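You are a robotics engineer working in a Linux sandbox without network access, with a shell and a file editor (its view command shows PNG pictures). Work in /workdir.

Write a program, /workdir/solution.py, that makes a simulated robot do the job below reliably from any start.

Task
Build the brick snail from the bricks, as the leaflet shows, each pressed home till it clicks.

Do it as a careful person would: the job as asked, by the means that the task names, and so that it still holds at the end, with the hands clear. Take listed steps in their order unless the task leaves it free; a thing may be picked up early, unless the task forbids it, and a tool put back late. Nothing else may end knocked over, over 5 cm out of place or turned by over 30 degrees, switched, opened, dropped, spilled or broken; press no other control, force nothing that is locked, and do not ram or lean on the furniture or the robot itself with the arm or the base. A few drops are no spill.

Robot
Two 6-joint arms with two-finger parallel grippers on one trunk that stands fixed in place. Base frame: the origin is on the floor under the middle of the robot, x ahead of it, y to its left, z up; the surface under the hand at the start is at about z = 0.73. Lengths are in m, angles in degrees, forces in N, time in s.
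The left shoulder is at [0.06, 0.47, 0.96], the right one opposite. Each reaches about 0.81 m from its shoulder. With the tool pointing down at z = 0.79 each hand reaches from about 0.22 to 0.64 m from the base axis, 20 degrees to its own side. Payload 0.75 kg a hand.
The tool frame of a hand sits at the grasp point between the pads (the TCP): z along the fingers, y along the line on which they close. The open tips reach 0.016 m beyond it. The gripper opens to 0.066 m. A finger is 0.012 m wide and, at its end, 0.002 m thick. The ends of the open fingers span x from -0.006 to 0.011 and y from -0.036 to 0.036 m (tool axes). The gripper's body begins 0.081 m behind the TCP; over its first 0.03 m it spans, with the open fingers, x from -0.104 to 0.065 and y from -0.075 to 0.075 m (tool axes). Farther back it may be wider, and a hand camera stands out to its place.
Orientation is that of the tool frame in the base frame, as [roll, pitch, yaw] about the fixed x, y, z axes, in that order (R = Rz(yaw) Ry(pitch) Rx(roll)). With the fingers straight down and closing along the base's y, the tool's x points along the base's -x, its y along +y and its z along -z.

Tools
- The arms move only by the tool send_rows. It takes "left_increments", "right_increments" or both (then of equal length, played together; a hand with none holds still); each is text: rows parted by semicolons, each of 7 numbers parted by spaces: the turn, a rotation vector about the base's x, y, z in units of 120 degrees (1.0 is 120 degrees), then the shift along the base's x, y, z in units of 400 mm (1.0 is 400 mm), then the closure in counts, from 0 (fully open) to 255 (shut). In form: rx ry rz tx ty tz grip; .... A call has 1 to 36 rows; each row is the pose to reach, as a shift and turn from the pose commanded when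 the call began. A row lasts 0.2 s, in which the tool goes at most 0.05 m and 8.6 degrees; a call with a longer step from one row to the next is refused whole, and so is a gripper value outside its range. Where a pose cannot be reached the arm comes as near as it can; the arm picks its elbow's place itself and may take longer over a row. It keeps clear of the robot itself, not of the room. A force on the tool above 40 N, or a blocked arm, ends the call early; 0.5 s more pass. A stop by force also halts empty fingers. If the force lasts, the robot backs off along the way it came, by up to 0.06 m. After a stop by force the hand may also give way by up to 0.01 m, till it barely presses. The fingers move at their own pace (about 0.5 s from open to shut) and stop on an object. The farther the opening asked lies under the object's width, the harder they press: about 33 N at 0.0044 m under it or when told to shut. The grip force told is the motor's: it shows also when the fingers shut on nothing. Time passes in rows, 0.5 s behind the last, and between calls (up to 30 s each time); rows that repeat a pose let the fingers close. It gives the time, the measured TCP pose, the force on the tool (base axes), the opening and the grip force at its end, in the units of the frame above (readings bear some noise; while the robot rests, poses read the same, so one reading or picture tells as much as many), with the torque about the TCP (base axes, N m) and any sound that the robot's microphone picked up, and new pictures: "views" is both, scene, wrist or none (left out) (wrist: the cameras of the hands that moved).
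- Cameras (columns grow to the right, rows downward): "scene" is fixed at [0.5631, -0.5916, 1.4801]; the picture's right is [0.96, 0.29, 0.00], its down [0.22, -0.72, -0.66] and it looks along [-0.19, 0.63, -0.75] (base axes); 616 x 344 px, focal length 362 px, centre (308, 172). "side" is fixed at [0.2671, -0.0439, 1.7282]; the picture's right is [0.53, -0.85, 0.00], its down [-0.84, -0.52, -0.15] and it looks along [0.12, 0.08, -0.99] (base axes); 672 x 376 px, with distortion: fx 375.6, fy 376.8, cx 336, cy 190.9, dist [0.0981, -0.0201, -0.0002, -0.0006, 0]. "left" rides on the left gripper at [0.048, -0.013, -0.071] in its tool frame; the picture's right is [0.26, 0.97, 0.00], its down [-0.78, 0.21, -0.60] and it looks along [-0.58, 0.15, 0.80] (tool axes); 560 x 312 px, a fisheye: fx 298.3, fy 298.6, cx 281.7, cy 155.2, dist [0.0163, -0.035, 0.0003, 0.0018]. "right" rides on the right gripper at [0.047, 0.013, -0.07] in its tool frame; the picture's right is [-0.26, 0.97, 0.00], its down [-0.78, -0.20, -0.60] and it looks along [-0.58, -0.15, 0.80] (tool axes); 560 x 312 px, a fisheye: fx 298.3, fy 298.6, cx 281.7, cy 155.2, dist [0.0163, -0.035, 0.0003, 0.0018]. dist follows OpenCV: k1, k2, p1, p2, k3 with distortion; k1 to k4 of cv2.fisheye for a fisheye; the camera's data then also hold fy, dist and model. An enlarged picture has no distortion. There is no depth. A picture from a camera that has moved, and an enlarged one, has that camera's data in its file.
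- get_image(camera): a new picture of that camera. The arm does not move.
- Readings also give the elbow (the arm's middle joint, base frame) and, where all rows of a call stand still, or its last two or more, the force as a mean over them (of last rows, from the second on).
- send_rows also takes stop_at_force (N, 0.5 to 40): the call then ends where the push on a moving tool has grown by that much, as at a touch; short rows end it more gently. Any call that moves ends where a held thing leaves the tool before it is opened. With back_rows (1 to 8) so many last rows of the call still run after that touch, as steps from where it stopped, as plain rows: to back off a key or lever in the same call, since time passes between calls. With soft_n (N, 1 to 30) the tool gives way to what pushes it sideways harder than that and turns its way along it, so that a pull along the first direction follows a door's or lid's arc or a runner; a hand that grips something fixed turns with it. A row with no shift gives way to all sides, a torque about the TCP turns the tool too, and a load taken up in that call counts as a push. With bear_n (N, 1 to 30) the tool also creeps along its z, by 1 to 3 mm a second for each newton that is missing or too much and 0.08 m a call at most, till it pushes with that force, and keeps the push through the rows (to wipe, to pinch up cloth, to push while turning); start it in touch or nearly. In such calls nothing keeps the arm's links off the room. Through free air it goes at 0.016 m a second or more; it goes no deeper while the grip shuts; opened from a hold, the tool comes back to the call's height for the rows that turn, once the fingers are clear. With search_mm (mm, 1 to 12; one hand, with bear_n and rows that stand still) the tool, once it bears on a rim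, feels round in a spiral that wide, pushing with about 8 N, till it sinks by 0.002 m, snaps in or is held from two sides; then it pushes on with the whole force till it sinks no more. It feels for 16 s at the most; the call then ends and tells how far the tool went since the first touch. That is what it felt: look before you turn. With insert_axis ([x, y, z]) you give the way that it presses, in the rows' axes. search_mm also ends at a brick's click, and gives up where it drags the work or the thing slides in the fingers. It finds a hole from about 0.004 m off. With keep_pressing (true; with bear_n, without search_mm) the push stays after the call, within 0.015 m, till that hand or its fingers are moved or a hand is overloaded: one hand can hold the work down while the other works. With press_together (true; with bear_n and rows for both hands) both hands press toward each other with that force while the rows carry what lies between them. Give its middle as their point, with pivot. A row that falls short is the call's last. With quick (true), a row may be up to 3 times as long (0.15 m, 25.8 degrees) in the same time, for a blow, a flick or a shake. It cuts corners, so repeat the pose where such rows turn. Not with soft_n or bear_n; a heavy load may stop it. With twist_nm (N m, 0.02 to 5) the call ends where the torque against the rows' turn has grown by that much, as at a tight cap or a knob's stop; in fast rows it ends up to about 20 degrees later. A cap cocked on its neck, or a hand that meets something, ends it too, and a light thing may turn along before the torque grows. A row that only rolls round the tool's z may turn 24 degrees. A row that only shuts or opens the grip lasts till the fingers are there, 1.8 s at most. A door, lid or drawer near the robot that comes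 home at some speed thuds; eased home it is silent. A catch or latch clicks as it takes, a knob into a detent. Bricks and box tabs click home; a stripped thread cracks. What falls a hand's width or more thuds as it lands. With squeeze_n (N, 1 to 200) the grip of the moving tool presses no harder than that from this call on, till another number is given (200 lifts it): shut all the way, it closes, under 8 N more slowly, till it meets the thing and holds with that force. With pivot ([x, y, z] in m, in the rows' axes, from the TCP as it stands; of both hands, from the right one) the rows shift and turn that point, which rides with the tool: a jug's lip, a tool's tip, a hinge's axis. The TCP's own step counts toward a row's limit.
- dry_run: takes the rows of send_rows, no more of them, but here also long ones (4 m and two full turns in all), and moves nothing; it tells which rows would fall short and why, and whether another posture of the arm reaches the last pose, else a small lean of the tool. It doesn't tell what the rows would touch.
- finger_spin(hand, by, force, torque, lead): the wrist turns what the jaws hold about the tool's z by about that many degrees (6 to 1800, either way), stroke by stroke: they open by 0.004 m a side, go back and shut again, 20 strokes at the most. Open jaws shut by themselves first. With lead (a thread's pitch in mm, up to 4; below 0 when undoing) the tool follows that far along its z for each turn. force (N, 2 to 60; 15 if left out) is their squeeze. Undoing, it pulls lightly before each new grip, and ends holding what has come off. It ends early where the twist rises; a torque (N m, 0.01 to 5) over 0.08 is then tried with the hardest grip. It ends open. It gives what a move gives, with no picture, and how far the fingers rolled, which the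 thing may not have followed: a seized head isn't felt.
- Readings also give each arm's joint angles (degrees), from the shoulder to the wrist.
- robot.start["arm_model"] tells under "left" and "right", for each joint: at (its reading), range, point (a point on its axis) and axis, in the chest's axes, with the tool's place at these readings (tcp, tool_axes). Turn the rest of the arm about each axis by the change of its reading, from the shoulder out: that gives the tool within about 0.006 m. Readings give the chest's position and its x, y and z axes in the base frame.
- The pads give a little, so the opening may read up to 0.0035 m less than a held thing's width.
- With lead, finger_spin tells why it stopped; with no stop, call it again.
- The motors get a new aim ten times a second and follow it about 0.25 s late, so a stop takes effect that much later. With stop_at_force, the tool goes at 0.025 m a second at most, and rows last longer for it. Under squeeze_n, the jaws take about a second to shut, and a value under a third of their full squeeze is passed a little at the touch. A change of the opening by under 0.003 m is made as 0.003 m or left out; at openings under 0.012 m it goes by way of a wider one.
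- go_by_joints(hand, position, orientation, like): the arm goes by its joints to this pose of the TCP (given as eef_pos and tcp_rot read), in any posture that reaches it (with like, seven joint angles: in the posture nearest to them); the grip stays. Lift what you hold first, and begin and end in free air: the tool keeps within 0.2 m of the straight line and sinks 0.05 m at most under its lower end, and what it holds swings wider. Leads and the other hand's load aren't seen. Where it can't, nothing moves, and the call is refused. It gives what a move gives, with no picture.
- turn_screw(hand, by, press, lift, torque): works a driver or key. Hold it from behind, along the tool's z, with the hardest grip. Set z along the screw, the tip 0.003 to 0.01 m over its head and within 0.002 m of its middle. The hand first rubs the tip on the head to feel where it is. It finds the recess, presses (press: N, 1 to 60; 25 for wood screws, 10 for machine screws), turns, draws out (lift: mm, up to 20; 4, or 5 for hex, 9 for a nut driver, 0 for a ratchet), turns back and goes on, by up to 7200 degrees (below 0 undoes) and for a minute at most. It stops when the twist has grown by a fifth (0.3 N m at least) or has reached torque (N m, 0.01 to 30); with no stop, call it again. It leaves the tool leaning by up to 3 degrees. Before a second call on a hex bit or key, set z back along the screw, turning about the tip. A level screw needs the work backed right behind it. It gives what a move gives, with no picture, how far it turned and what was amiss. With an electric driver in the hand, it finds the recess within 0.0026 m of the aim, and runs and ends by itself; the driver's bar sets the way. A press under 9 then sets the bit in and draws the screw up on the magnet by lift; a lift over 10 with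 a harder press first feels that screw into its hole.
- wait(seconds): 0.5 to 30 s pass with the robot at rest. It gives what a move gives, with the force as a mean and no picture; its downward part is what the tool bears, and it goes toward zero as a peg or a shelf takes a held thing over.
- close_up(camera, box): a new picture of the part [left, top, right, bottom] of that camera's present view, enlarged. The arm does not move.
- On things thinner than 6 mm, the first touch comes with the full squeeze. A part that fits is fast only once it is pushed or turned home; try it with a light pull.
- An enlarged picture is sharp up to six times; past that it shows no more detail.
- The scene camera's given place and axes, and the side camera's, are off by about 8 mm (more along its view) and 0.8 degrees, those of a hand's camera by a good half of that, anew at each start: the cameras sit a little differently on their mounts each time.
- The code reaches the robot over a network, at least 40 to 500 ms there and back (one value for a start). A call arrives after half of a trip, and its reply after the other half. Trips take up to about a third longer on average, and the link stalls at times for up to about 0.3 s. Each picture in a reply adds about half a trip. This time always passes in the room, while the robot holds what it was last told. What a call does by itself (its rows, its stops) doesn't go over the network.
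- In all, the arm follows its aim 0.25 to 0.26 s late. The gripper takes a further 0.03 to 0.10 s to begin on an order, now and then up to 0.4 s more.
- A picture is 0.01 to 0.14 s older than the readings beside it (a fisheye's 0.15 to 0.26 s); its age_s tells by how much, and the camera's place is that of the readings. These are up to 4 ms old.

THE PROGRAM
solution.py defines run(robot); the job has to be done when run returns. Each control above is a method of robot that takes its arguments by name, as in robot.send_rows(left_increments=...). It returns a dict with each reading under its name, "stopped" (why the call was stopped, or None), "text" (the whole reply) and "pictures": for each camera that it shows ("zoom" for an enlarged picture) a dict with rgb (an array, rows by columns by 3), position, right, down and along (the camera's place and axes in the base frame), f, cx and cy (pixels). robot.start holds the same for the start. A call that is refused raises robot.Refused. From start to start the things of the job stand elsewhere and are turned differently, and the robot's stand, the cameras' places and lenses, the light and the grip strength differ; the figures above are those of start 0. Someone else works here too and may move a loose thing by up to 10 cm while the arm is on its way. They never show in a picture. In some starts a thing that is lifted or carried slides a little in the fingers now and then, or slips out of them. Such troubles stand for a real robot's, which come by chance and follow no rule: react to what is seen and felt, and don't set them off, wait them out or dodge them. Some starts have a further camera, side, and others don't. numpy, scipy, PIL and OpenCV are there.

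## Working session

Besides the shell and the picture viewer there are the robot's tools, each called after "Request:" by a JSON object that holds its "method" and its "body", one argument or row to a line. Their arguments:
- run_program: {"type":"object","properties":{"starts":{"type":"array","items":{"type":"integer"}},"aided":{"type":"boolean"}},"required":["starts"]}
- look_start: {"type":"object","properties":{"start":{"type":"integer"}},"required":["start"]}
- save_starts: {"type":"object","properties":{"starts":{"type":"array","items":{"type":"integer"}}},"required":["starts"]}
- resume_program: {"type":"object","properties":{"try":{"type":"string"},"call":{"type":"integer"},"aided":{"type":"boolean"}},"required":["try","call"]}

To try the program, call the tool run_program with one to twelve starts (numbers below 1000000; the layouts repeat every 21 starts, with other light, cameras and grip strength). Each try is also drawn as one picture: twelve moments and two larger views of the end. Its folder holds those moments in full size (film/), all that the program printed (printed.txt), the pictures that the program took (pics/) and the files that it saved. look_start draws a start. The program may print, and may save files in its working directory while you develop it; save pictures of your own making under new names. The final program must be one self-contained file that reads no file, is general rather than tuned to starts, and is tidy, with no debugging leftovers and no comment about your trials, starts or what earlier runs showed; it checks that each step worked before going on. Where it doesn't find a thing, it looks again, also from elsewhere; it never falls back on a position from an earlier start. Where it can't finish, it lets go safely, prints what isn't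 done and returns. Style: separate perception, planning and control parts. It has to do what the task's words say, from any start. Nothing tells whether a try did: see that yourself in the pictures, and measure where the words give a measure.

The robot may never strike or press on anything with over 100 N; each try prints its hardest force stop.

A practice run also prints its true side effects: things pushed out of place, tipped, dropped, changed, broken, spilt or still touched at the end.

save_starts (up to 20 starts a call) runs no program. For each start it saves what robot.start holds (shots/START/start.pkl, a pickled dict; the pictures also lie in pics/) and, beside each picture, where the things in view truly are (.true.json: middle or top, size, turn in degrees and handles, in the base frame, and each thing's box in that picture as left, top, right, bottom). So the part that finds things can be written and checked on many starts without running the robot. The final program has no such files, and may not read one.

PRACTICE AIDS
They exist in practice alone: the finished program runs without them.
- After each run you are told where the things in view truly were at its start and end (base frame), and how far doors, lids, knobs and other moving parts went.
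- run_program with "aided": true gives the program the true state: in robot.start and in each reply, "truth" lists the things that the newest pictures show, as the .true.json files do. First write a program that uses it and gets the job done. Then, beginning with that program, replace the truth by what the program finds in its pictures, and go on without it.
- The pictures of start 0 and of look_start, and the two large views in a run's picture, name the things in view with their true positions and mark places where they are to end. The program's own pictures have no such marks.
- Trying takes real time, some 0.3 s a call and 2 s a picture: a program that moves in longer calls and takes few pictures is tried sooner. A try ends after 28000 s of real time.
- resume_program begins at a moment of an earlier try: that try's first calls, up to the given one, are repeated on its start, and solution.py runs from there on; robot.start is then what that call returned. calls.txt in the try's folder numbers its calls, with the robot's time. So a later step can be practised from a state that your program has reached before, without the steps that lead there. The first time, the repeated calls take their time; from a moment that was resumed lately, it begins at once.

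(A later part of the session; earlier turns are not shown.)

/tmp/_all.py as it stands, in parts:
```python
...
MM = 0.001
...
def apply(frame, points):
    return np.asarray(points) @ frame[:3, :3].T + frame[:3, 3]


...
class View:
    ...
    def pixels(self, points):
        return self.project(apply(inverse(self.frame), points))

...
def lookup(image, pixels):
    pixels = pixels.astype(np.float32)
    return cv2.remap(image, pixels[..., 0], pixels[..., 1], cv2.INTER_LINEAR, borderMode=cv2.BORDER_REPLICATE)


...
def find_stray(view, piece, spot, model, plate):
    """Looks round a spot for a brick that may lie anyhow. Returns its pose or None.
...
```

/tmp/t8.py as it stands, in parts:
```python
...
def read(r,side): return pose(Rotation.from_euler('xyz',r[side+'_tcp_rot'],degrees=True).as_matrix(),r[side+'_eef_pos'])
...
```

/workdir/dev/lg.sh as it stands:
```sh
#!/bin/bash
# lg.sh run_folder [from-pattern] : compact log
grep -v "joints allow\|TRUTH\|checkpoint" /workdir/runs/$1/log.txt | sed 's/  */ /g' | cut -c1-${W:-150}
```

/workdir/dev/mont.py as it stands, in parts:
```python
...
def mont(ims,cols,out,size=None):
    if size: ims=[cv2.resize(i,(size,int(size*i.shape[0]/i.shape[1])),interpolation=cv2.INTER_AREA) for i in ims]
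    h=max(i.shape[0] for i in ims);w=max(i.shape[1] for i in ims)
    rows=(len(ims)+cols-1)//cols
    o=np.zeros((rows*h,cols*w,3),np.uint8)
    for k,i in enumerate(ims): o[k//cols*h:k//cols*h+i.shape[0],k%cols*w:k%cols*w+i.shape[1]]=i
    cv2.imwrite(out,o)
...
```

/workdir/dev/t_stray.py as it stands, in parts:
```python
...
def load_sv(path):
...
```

View /tmp/m.jpg

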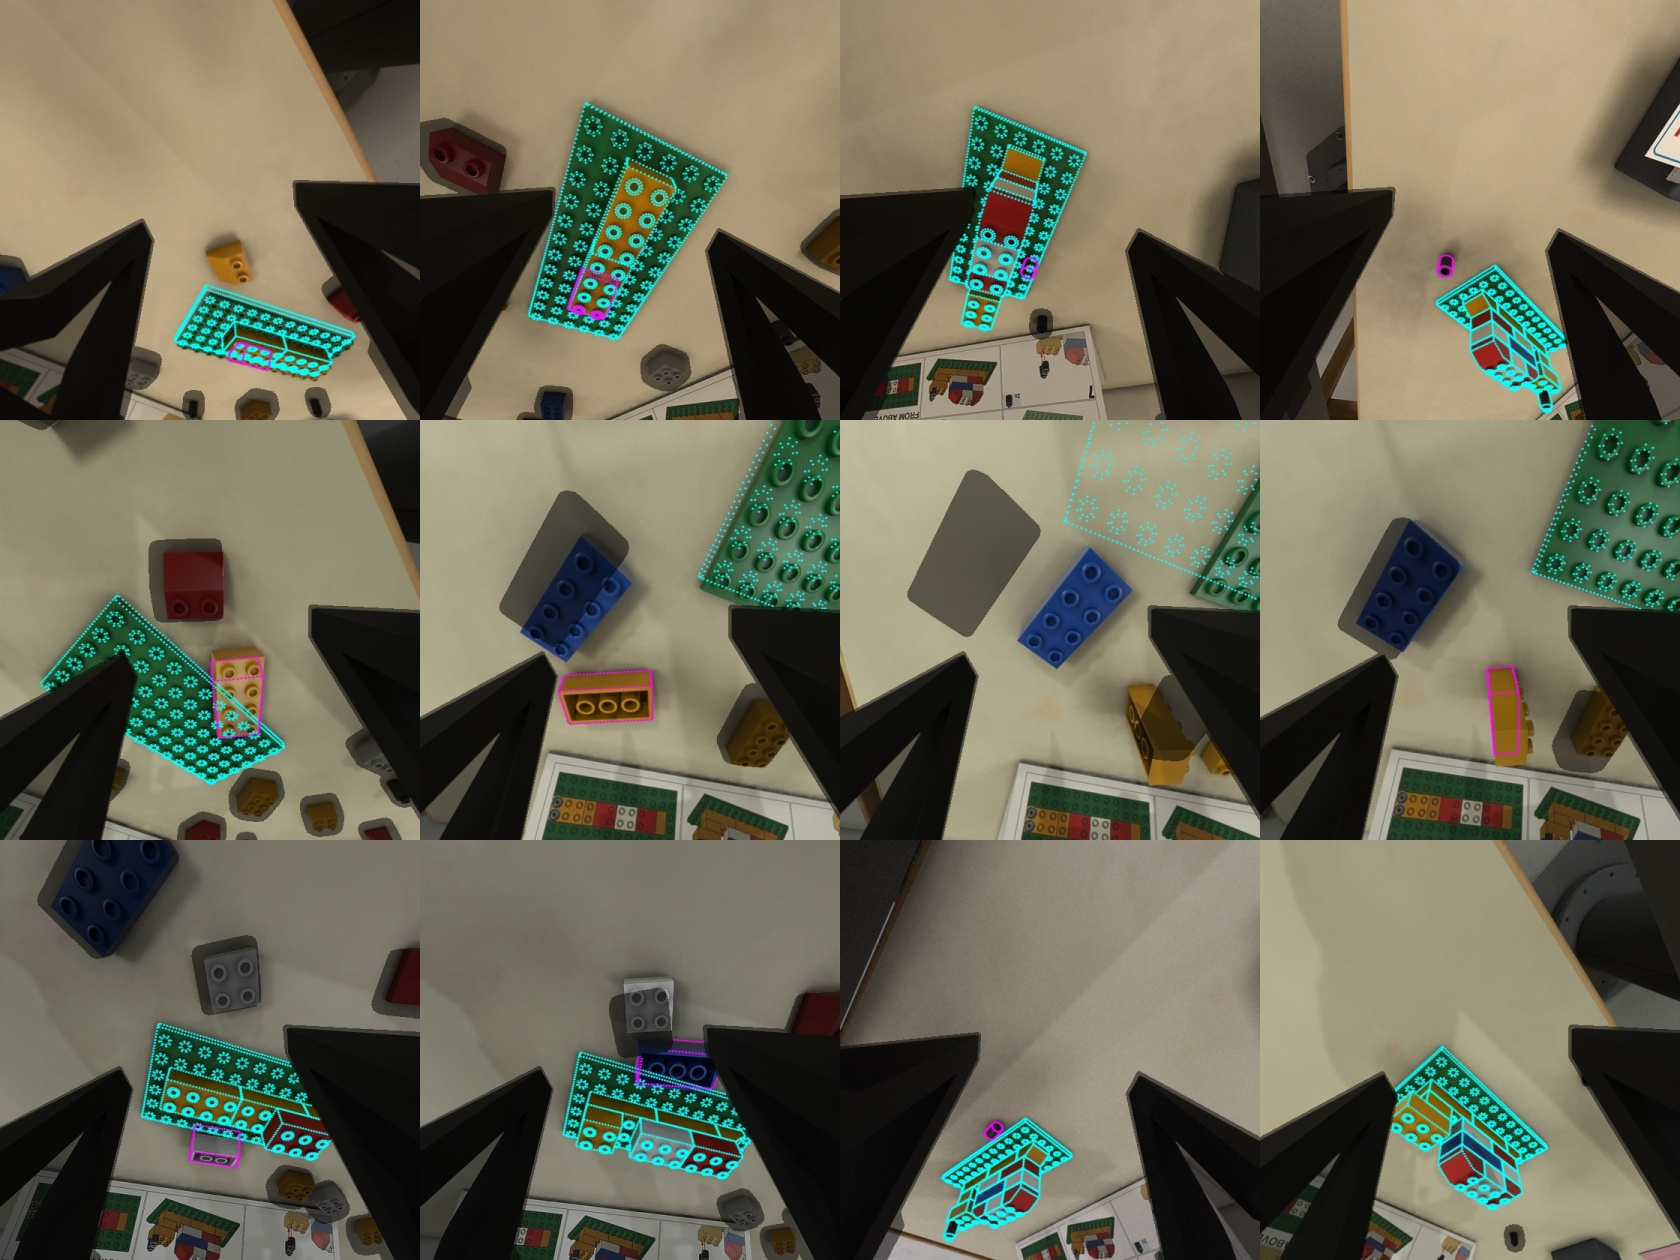

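```bash
cd /workdir && W=170 dev/lg.sh 037_start13 | sed -n '64,76p;136,146p;166,184p' | grep -v "push\|pic "; echo; W=170 dev/lg.sh 037_start12 | sed -n '228,262p' | grep -v "push\|pic "
```

```text
RELAY yellow 2x4 brick [ 0.514 -0.236 0.772] [ 0.995 0.008 -0.101] right 0.24 0.0476 lean [-0.775 -0. ]
 go [ -2.7 -1.7 -11.0 | -0.6 1.1 0.1] t 128 w 0.0474 [5.22, 5.19, -1.95] sync [-0.032 0.375 2.133]
 sight brick 4 rise 0 0.13 0.08 n330 [ -10.6 -25.7 -4.0 | -0.8 -0.1 0.4]
 sight brick 4 rise 0 0.16 0.18 n331 [ -11.9 -25.8 -3.6 | -1.3 2.3 -0.6]
 sight brick 4 rise 0.006 0.18 0.22 n361 [ 7.5 -11.7 12.7 | 2.5 0.0 10.2]
 sight brick 4 rise -0.006 0.12 0.08 n394 [ 3.9 -7.5 0.6 | 1.1 9.5 6.0]
SETBACK the yellow 2x4 brick does not lie as it was seen
 go [ -0.5 0.3 0.5 | 0.1 0.0 0.2] t 134 w 0.066 [6.69, 3.28, -2.57] sync [0.545 0.437 2.143]
 TRUE [('yellow two-by-four brick', [0.515, -0.237, 0.763], 84, 110.0), ('yellow two-by-four brick', [0.539, -0.142, 0.742], 0, 9.0)]
 SEEK yellow 2x4 brick [ 0.514 -0.236 0.73 ] (array([ 0.529, -0.269, 0.754]), array([-0.004, 0.015, -1. ]))
===== yellow 2x4 brick
RELAY yellow 2x4 brick [ 0.536 -0.24 0.763] [-1. -0. 0.009] right 0.43 0.0476 lean [ 0.61 -0. ]
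 go [ -0.2 1.8 -0.5 | 0.3 -0.0 0.2] t 242 w 0.0477 [-0.24, -0.25, 2.63] sync [-0.299 0.119 -0.398]
 sight brick 4 rise 0 0.36 0.28 n361 [ -1.2 0.4 -1.4 | 0.6 -1.2 0.4]
 sight brick 4 rise 0 0.41 0.31 n361 [ -1.1 0.4 -1.5 | 0.5 -1.3 0.3]
 sight brick 4 rise 0.006 0.41 0.31 n361 [ -1.1 0.4 -1.5 | 0.5 -1.3 0.3]
 sight brick 4 rise -0.006 0.41 0.31 n361 [ -1.1 0.4 -1.5 | 0.5 -1.3 0.3]
SETBACK the yellow 2x4 brick does not lie as it was seen
 go [ -2.3 -0.5 -4.4 | -0.4 0.7 -0.0] t 251 w 0.0657 [-3.75, -1.24, -0.4] sync [-0.423 -0.093 -0.896]
 TRUE [('yellow two-by-four brick', [0.526, -0.243, 0.762], 90, -170.0), ('yellow two-by-four brick', [0.539, -0.142, 0.742], 0, 9.0)]
 SEEK yellow 2x4 brick [ 0.536 -0.24 0.73 ] (array([ 0.516, -0.242, 0.762]), array([-1. , -0.014, -0.003]))
RELAY yellow 2x4 brick [ 0.519 -0.231 0.763] [-1. -0. -0.005] right 0.79 0.0476 lean [ 0.5 -0. ]
 go [ 1.8 0.7 2.2 | 0.1 -0.7 0.1] t 293 w 0.0477 [0.15, 0.08, 1.77] sync [-0.917 0.125 -0.414]
 sight plate 12 rise 0 0.37 0.33 n689 [ -6.9 -78.2 2.3 | 1.2 -2.0 -1.1]
 sight plate 12 rise 0 0.58 0.53 n679 [ -5.5 -81.1 5.2 | 0.3 0.3 0.4]
 sight brick 4 rise 0 0.47 0.00 n44 [ -15.1 9.0 -0.4 | 3.3 1.7 -0.1]
 sight brick 4 rise 0 0.47 0.00 n44 [ -15.1 9.0 -0.4 | 3.3 1.7 -0.1]
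 sight brick 4 rise 0.006 0.41 0.17 n57 [ -19.4 5.9 6.7 | -3.0 -3.2 -14.0]
 sight brick 4 rise -0.006 0.00 0.00 n0 [ -4.8 -7.2 -6.0 | 0.0 -0.0 7.2]
SETBACK the yellow 2x4 brick does not lie as it was seen
 go [ 0.5 0.1 0.6 | 0.3 -0.2 0.1] t 300 w 0.0657 [6.48, 2.5, -2.59] sync [0.622 0.367 1.758]
 TRUE [('yellow two-by-four brick', [0.525, -0.235, 0.762], 90, 110.0), ('yellow two-by-four brick', [0.539, -0.142, 0.742], 0, 9.0)]
 SEEK yellow 2x4 brick [ 0.519 -0.231 0.73 ] None
 go [ -0.4 -0.5 -0.3 | 0.1 0.2 0.3] t 310 w 0.0657 [-8.48, -4.37, 0.13] sync [-1.363 -0.202 -3.059]
 sight plate 12 rise 0 0.74 0.79 n126 [ -7.7 68.0 -5.3 | 2.9 -1.6 2.8]
 TRUE [('yellow two-by-four brick', [0.525, -0.235, 0.762], 90, 110.0), ('yellow two-by-four brick', [0.539, -0.142, 0.742], 0, 9.0)]
 SEEK yellow 2x4 brick [ 0.519 -0.231 0.73 ] (array([ 0.508, -0.213, 0.763]), array([-1. , 0.01 , -0.017]))

DROPPED yellow 2x2 slope f 0.21 [0.328 0.003 0.774]
SETBACK dropped
 go [ 0.5 -2.0 2.8 | -0.4 -0.3 -0.1] t 330 w 0.0099 [0.38, -0.57, -3.34] sync [0.485 0.236 0.355]
 go [ 1.0 -0.4 -1.9 | -0.0 -0.4 -0.1] t 334 w 0.0099 [4.02, -0.94, 0.27] sync [0.558 0.422 0.754]
 go [ -1.5 -0.5 -0.8 | 0.5 -0.4 0.1] t 340 w 0.066 [-2.76, -5.42, 0.17] sync [-1.46 0.857 -2.643]
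 sight plate 12 rise 0 0.49 0.54 n1818 [ 4.1 7.3 2.8 | 0.1 -0.4 -1.4]
 sight plate 12 rise 0 0.53 0.54 n1818 [ 4.2 7.3 2.5 | 0.0 -0.3 -1.5]
 sight plate 12 rise 0.006 0.52 0.54 n1818 [ 4.2 7.3 2.5 | 0.0 -0.3 -1.5]
 sight plate 12 rise -0.006 0.52 0.54 n1818 [ 4.2 7.3 2.5 | 0.0 -0.3 -1.5]
 TRUE [('yellow two-by-two sloped brick', [0.335, 0.001, 0.742], 0, -21.0), ('yellow two-by-four brick', [0.392, 0.11, 0.748], 0, -69.0)]
 SEEK yellow 2x2 slope [0.327 0.004 0.73 ] (array([0.401, 0.103, 0.769]), array([-0.547, 0.008, -0.837]))
===== yellow 2x2 slope
RELAY yellow 2x2 slope [0.401 0.103 0.769] [-0.547 0.008 -0.837] right 0.82 0.0476 lean [ 0.979 -0. ]
 go [ -3.5 -0.6 -1.2 | 0.1 0.6 0.2] t 350 w 0.048 [-2.67, -7.7, 1.88] sync [-1.433 0.892 -2.584]
 sight plate 12 rise 0 0.70 0.84 n1318 [ -0.0 10.3 6.5 | 1.3 -0.1 -0.9]
 sight slope 2 rise 0 0.51 0.00 n81 [ -14.2 26.0 -0.6 | 2.8 0.5 3.8]
 sight slope 2 rise 0 0.51 0.00 n81 [ -14.2 26.0 -0.6 | 2.8 0.5 3.8]
 sight slope 2 rise 0.006 0.55 0.00 n84 [ -10.2 19.3 -1.9 | -0.5 -1.6 -0.1]
 sight slope 2 rise -0.006 0.54 0.00 n66 [ 3.8 -0.5 -6.6 | 1.6 -1.4 3.6]
 go [ -3.5 -0.3 -2.0 | 0.1 0.5 0.4] t 352 w 0.048 [-2.39, -8.95, 2.04] sync [-1.437 1.094 -2.905]
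 sight plate 12 rise 0 0.64 0.81 n1342 [ -0.1 0.2 0.4 | -0.1 0.2 -0.1]
 sight slope 2 rise 0 0.19 0.00 n29 [ 6.1 8.5 -4.9 | 4.2 -1.2 -4.2]
 sight slope 2 rise 0 0.19 0.00 n29 [ 6.1 8.5 -4.9 | 4.2 -1.2 -4.2]
 sight slope 2 rise 0.006 0.16 0.00 n42 [ -4.8 -1.6 9.0 | -1.0 -0.1 -0.3]
 sight slope 2 rise -0.006 0.33 0.00 n42 [ -4.8 1.7 -5.2 | -0.5 -0.3 -0.9]
SETBACK the yellow 2x2 slope does not lie as it was seen
 go [ -2.0 0.6 -0.3 | 0.2 -0.3 -0.1] t 358 w 0.048 [3.87, 0.96, 0.15] sync [-0.018 0.677 1.032]
 go [ -1.4 -1.0 -0.7 | 0.1 -0.1 -0.1] t 363 w 0.0657 [-3.14, 3.29, 1.37] sync [-0.79 0.186 -1.767]
 sight plate 12 rise 0 0.79 0.89 n1888 [ 0.0 -4.8 1.3 | -0.2 -0.2 0.5]
 TRUE [('yellow two-by-two sloped brick', [0.335, 0.001, 0.742], 0, -21.0), ('yellow two-by-four brick', [0.368, 0.17, 0.748], 0, 111.0), ('yellow two-by-four brick', [0.
 SEEK yellow 2x2 slope [0.391 0.122 0.73 ] (array([0.394, 0.094, 0.739]), array([-0.01 , -0.011, 1. ]))
```

```bash
cd /workdir && grep -n "pic .* lost" runs/037_start13/log.txt | head -8; ls runs/037_start13/pics | wc -l; python3 - <<'EOF'
exec(open('/workdir/dev/t_stray.py').read().split("if __name__")[0])
ims=[]
for p in ('037_start13/sv_009','037_start8/sv_090','037_start12/sv_201','037_start8/sv_156'):
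    v,d=load_sv('/workdir/runs/'+p+'.pkl');f=find_stray(v,d['piece'],d['spot'],d['model'],d['plate']);k=d['piece'].kind
    g=np.stack([*np.meshgrid(np.arange(-400,400)*.1*MM,np.arange(-200,200)*.1*MM),np.zeros((400,800))],-1)
    im=lookup(v.rgb,v.pixels(apply(f,g)))[...,::-1].astype(float);im=(255*(im/im.max())**.6).astype(np.uint8).copy()
    for x in range(0,800,10): cv2.line(im,(x,198),(x,202+(x%50==0)*5),(255,0,255),1)
    for y in range(0,400,10): cv2.line(im,(398,y),(402+(y%50==0)*5,y),(255,0,255),1)
    ims.append(im)
ims+= [cv2.resize(cv2.imread(f),(400,400)) for f in sorted(glob.glob('/workdir/runs/037_start13/v*lost.jpg'))[:2]]
mont(ims,2,'/tmp/m.jpg')
EOF
```

```text
72:      pic 8 lost
145:      pic 16 lost
178:      pic 20 lost
200:      pic 23 lost
215:      pic 25 lost
616:      pic 78 lost
628:      pic 80 lost
636:      pic 82 lost
648
```

View /tmp/m.jpg

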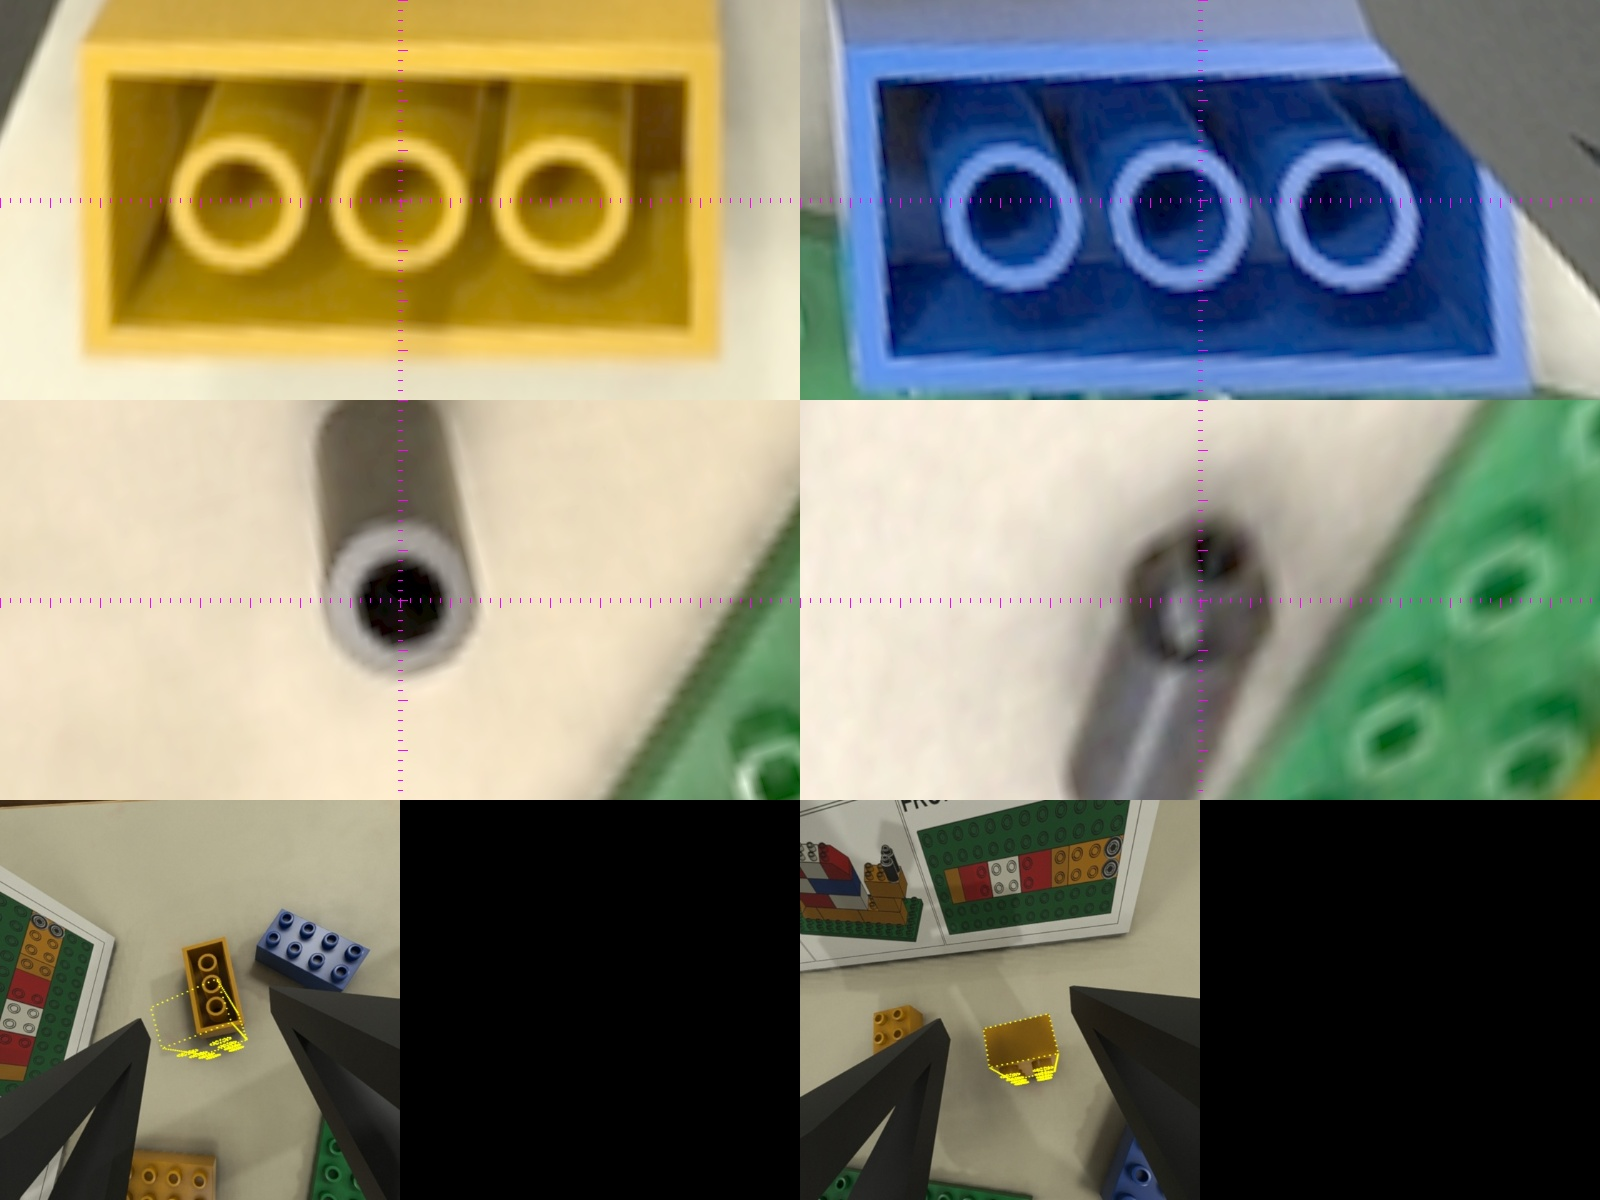

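```bash
cd /workdir && W=250 dev/lg.sh 037_start13 | sed -n '1161,1178p;1251,1285p' | grep -v "push" | cut -c1-200; ls runs/037_start13/ck*
```

```text
RELAY black round [ 0.285 -0.181 0.737] [-0.259 0.966 -0.021] right 1.10 0.03127903188174498 lean [ 0.187 -0.697]
 go [ 3.3 0.9 0.7 | 0.3 -0.6 -0.4] t 2044 w 0.0314 [1.32, -0.05, 1.65] sync [-0.261 0.043 -0.338]
 sight plate 12 rise 0 0.73 0.81 n696 [ 4.5 -1.2 0.8 | 0.5 0.1 0.2]
 sight round 1 rise 0 0.51 0.37 n77 [ -5.2 5.9 -2.9 | 0.2 0.0 1.7]
 sight round 1 rise 0 0.58 0.40 n77 [ -5.2 6.0 -3.1 | 1.2 -0.1 1.6]
 pic 161 stray
 go [ 0.8 -0.6 -1.5 | -0.3 0.2 -0.2] t 2046 w 0.0314 [-2.0, -1.55, 2.88] sync [-0.232 -0.157 -0.621]
 sight round 1 rise 0 0.55 0.43 n77 [ 0.7 0.3 1.5 | 6.8 -0.1 -0.5]
 sight round 1 rise 0 0.63 0.65 n77 [ 0.6 0.2 1.4 | 6.3 -0.0 -0.3]
 pic 162 stray
 go [ 1.9 0.3 -0.9 | -0.1 -0.2 -0.0] t 2048 w 0.0314 [1.64, 0.58, 1.89] sync [-0.14 -0.296 -0.612]
 go [ 0.9 0.6 -2.0 | -0.1 -0.2 -0.1] t 2050 w 0.0314 [2.56, 1.67, -5.38] sync [ 0.64 -0.212 0.958]
 go [ 0.5 0.3 -0.8 | -0.0 -0.1 0.2] t 2051 w 0.0314 [-2.53, -0.96, 3.28] sync [-0.206 -0.262 -0.686]
 TEXT stopped in row 5 (right hand): the force on the tool passed its limit at 49 N (the readings are from after the stop); the commanded pose is now the measured one
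 STOPPED stopped in row 5 (right hand): the force on the tool passed its limit at 49 N (the readings are from after the stop); the commanded pose is now the measured one [-10.58, -8.34, 40.74] [ 0.333
SETBACK the right arm was stopped: stopped in row 5 (right hand): the force on the tool passed its limit at 49 N (the readings are from after the stop); the commanded pose is now the measured one
 confirm False [-0.449 -0.88 -0.064 0.062 -0.258 -0.599]
 go [ 0.7 0.4 3.6 | -0.2 -0.3 -0.3] t 2060 w 0.0314 [4.8, 0.7, 1.2] sync [0.282 0.18 1.624]
RELAY black round [ 0.435 -0.297 0.738] [-0.002 0.994 -0.106] right 1.05 0.0313 lean [-0. -0.778]
 go [ -1.4 -0.8 -0.8 | -0.3 0.2 0.1] t 2222 w 0.0317 [-4.79, -0.89, 2.0] sync [-0.938 -0.198 -1.665]
 sight plate 12 rise 0 0.70 0.81 n648 [ 0.6 0.2 3.7 | 0.4 0.1 -0.0]
 sight round 1 rise 0 0.46 0.03 n78 [ 1.0 0.2 -3.5 | -4.0 -4.8 -4.3]
 sight round 1 rise 0 0.46 0.04 n78 [ 1.0 0.3 -3.6 | -4.1 -4.8 -4.3]
 sight round 1 rise 0.006 0.73 0.00 n34 [ 1.3 0.3 -0.7 | 2.2 0.8 -5.2]
 pic 171 stray
 go [ 0.9 -0.1 0.4 | -0.4 -0.1 0.1] t 2225 w 0.0317 [1.47, -0.06, 1.79] sync [-0.756 -0.458 -0.061]
 sight plate 12 rise 0 0.68 0.79 n456 [ 0.2 0.0 0.1 | 0.1 0.3 0.1]
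 sight round 1 rise 0 0.68 0.00 n45 [ 0.4 0.3 -0.6 | 2.5 0.9 0.1]
 pic 172 stray
 go [ 1.4 -0.2 1.1 | -0.1 -0.3 -0.1] t 2227 w 0.0317 [-5.67, -0.11, 2.37] sync [-1.068 -0.163 -2.029]
 go [ 0.8 0.2 3.8 | -0.2 -0.1 -0.4] t 2228 w 0.0317 [-7.39, -0.32, 7.27] sync [-1.174 0.276 -2.284]
 go [ 0.4 -0.1 -1.9 | 0.1 -0.2 0.2] t 2230 w 0.0317 [6.69, 0.74, -4.99] sync [ 1.108 -0.107 2.585]
 go [ 0.4 -1.1 -2.0 | -0.1 -0.0 -0.0] t 2231 w 0.0317 [7.65, 0.32, -4.42] sync [1.085 0.091 2.516]
 go [ 0.6 -0.1 -2.1 | -0.1 -0.0 0.3] t 2233 w 0.0317 [-6.56, -0.57, 2.35] sync [-0.536 -0.573 -1.873]
 go [ -0.5 -0.3 -1.4 | 0.1 -0.0 -0.1] t 2234 w 0.0317 [7.78, 0.36, -4.24] sync [0.914 0.379 2.408]
 go [ -0.2 -1.1 -1.2 | 0.1 0.1 -0.3] t 2236 w 0.0317 [-6.28, -0.17, 2.55] sync [-0.818 0.086 -2.088]
 go [ 2.1 0.4 2.9 | -1.0 0.5 -1.3] t 2238 w 0.0317 [-9.78, -0.8, 11.23] sync [-0.62 0.02 -2.31]
 go [ 0.5 0.0 -2.7 | -0.2 -0.1 -0.0] t 2239 w 0.0317 [6.69, 1.09, -4.99] sync [ 1.115 -0.037 2.331]
 go [ -0.2 -1.1 -2.2 | -0.1 0.0 0.2] t 2241 w 0.0317 [7.21, 0.65, -4.73] sync [1.089 0.061 2.468]
 go [ -1.3 0.3 -3.0 | 0.1 0.1 -0.0] t 2242 w 0.0317 [-6.09, -0.19, 2.18] sync [-0.661 0.076 -2.243]
 go [ 0.5 -0.4 -1.0 | 0.1 -0.2 -0.0] t 2244 w 0.0317 [6.94, 0.6, -4.67] sync [0.913 0.12 2.377]
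 go [ -0.3 0.6 -1.1 | 0.1 -0.0 -0.1] t 2245 w 0.0317 [-5.91, -0.35, 2.28] sync [-0.864 0.014 -2.227]
 go [ 1.2 1.2 3.0 | -0.5 0.0 -0.7] t 2247 w 0.0317 [-8.62, 0.16, 10.88] sync [-0.786 0.298 -2.827]
 go [ 0.7 -0.7 -2.9 | -0.1 -0.2 -0.2] t 2248 w 0.0317 [7.37, 1.15, -4.91] sync [1.134 0.106 2.381]
 go [ -0.2 -0.8 -2.6 | -0.3 -0.1 0.0] t 2250 w 0.0317 [7.18, 0.46, -4.51] sync [1.069 0.202 2.376]
 go [ 0.8 -0.5 -2.5 | -0.2 -0.1 0.1] t 2251 w 0.0317 [-6.01, -0.55, 2.12] sync [-0.55 -0.41 -1.92]
 go [ -0.6 -0.6 -1.4 | 0.1 -0.0 -0.4] t 2253 w 0.0317 [7.24, 0.4, -4.11] sync [0.81 0.55 1.889]
 go [ 0.2 0.0 -1.9 | 0.1 0.0 -0.1] t 2254 w 0.0317 [-6.29, -0.33, 2.4] sync [-0.616 -0.236 -2. ]
 go [ 0.5 -0.3 -0.9 | 0.1 -0.2 -0.0] t 2256 w 0.0317 [6.94, 0.65, -4.36] sync [0.881 0.173 2.528]
 go [ -0.4 0.3 -0.7 | 0.1 0.1 -0.0] t 2257 w 0.0317 [-6.1, -0.16, 2.35] sync [-0.797 -0.075 -1.877]
 go [ 0.9 0.8 3.5 | -0.3 0.1 -0.4] t 2259 w 0.0317 [-7.95, -0.29, 8.46] sync [-0.929 0.122 -2.317]
SETBACK the fingers do not get down to the black round
 go [ 0.1 -0.3 0.1 | 0.0 0.0 0.0] t 2263 w 0.0317 [4.38, 0.92, 1.73] sync [0.556 0.263 1.434]
runs/037_start13/ck_0015.8.pkl
runs/037_start13/ck_0086.6.pkl
runs/037_start13/ck_0134.0.pkl
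runs/037_start13/ck_0251.2.pkl
runs/037_start13/ck_0310.4.pkl
runs/037_start13/ck_0336.4.pkl
runs/037_start13/ck_0357.6.pkl
runs/037_start13/ck_0511.0.pkl
runs/037_start13/ck_0540.4.pkl
runs/037_start13/ck_0577.7.pkl
runs/037_start13/ck_0622.0.pkl
runs/037_start13/ck_0712.4.pkl
runs/037_start13/ck_0739.8.pkl
runs/037_start13/ck_0775.9.pkl
runs/037_start13/ck_0843.0.pkl
runs/037_start13/ck_0875.4.pkl
runs/037_start13/ck_0912.7.pkl
runs/037_start13/ck_0948.0.pkl
runs/037_start13/ck_0985.0.pkl
runs/037_start13/ck_1029.8.pkl
runs/037_start13/ck_1109.3.pkl
runs/037_start13/ck_1158.6.pkl
runs/037_start13/ck_1200.8.pkl
runs/037_start13/ck_1560.8.pkl
runs/037_start13/ck_1638.5.pkl
runs/037_start13/ck_1941.5.pkl
runs/037_start13/ck_2063.3.pkl
runs/037_start13/ck_2209.6.pkl
runs/037_start13/ck_2267.2.pkl
runs/037_start13/ck_2374.0.pkl
runs/037_start13/ck_2410.7.pkl
```

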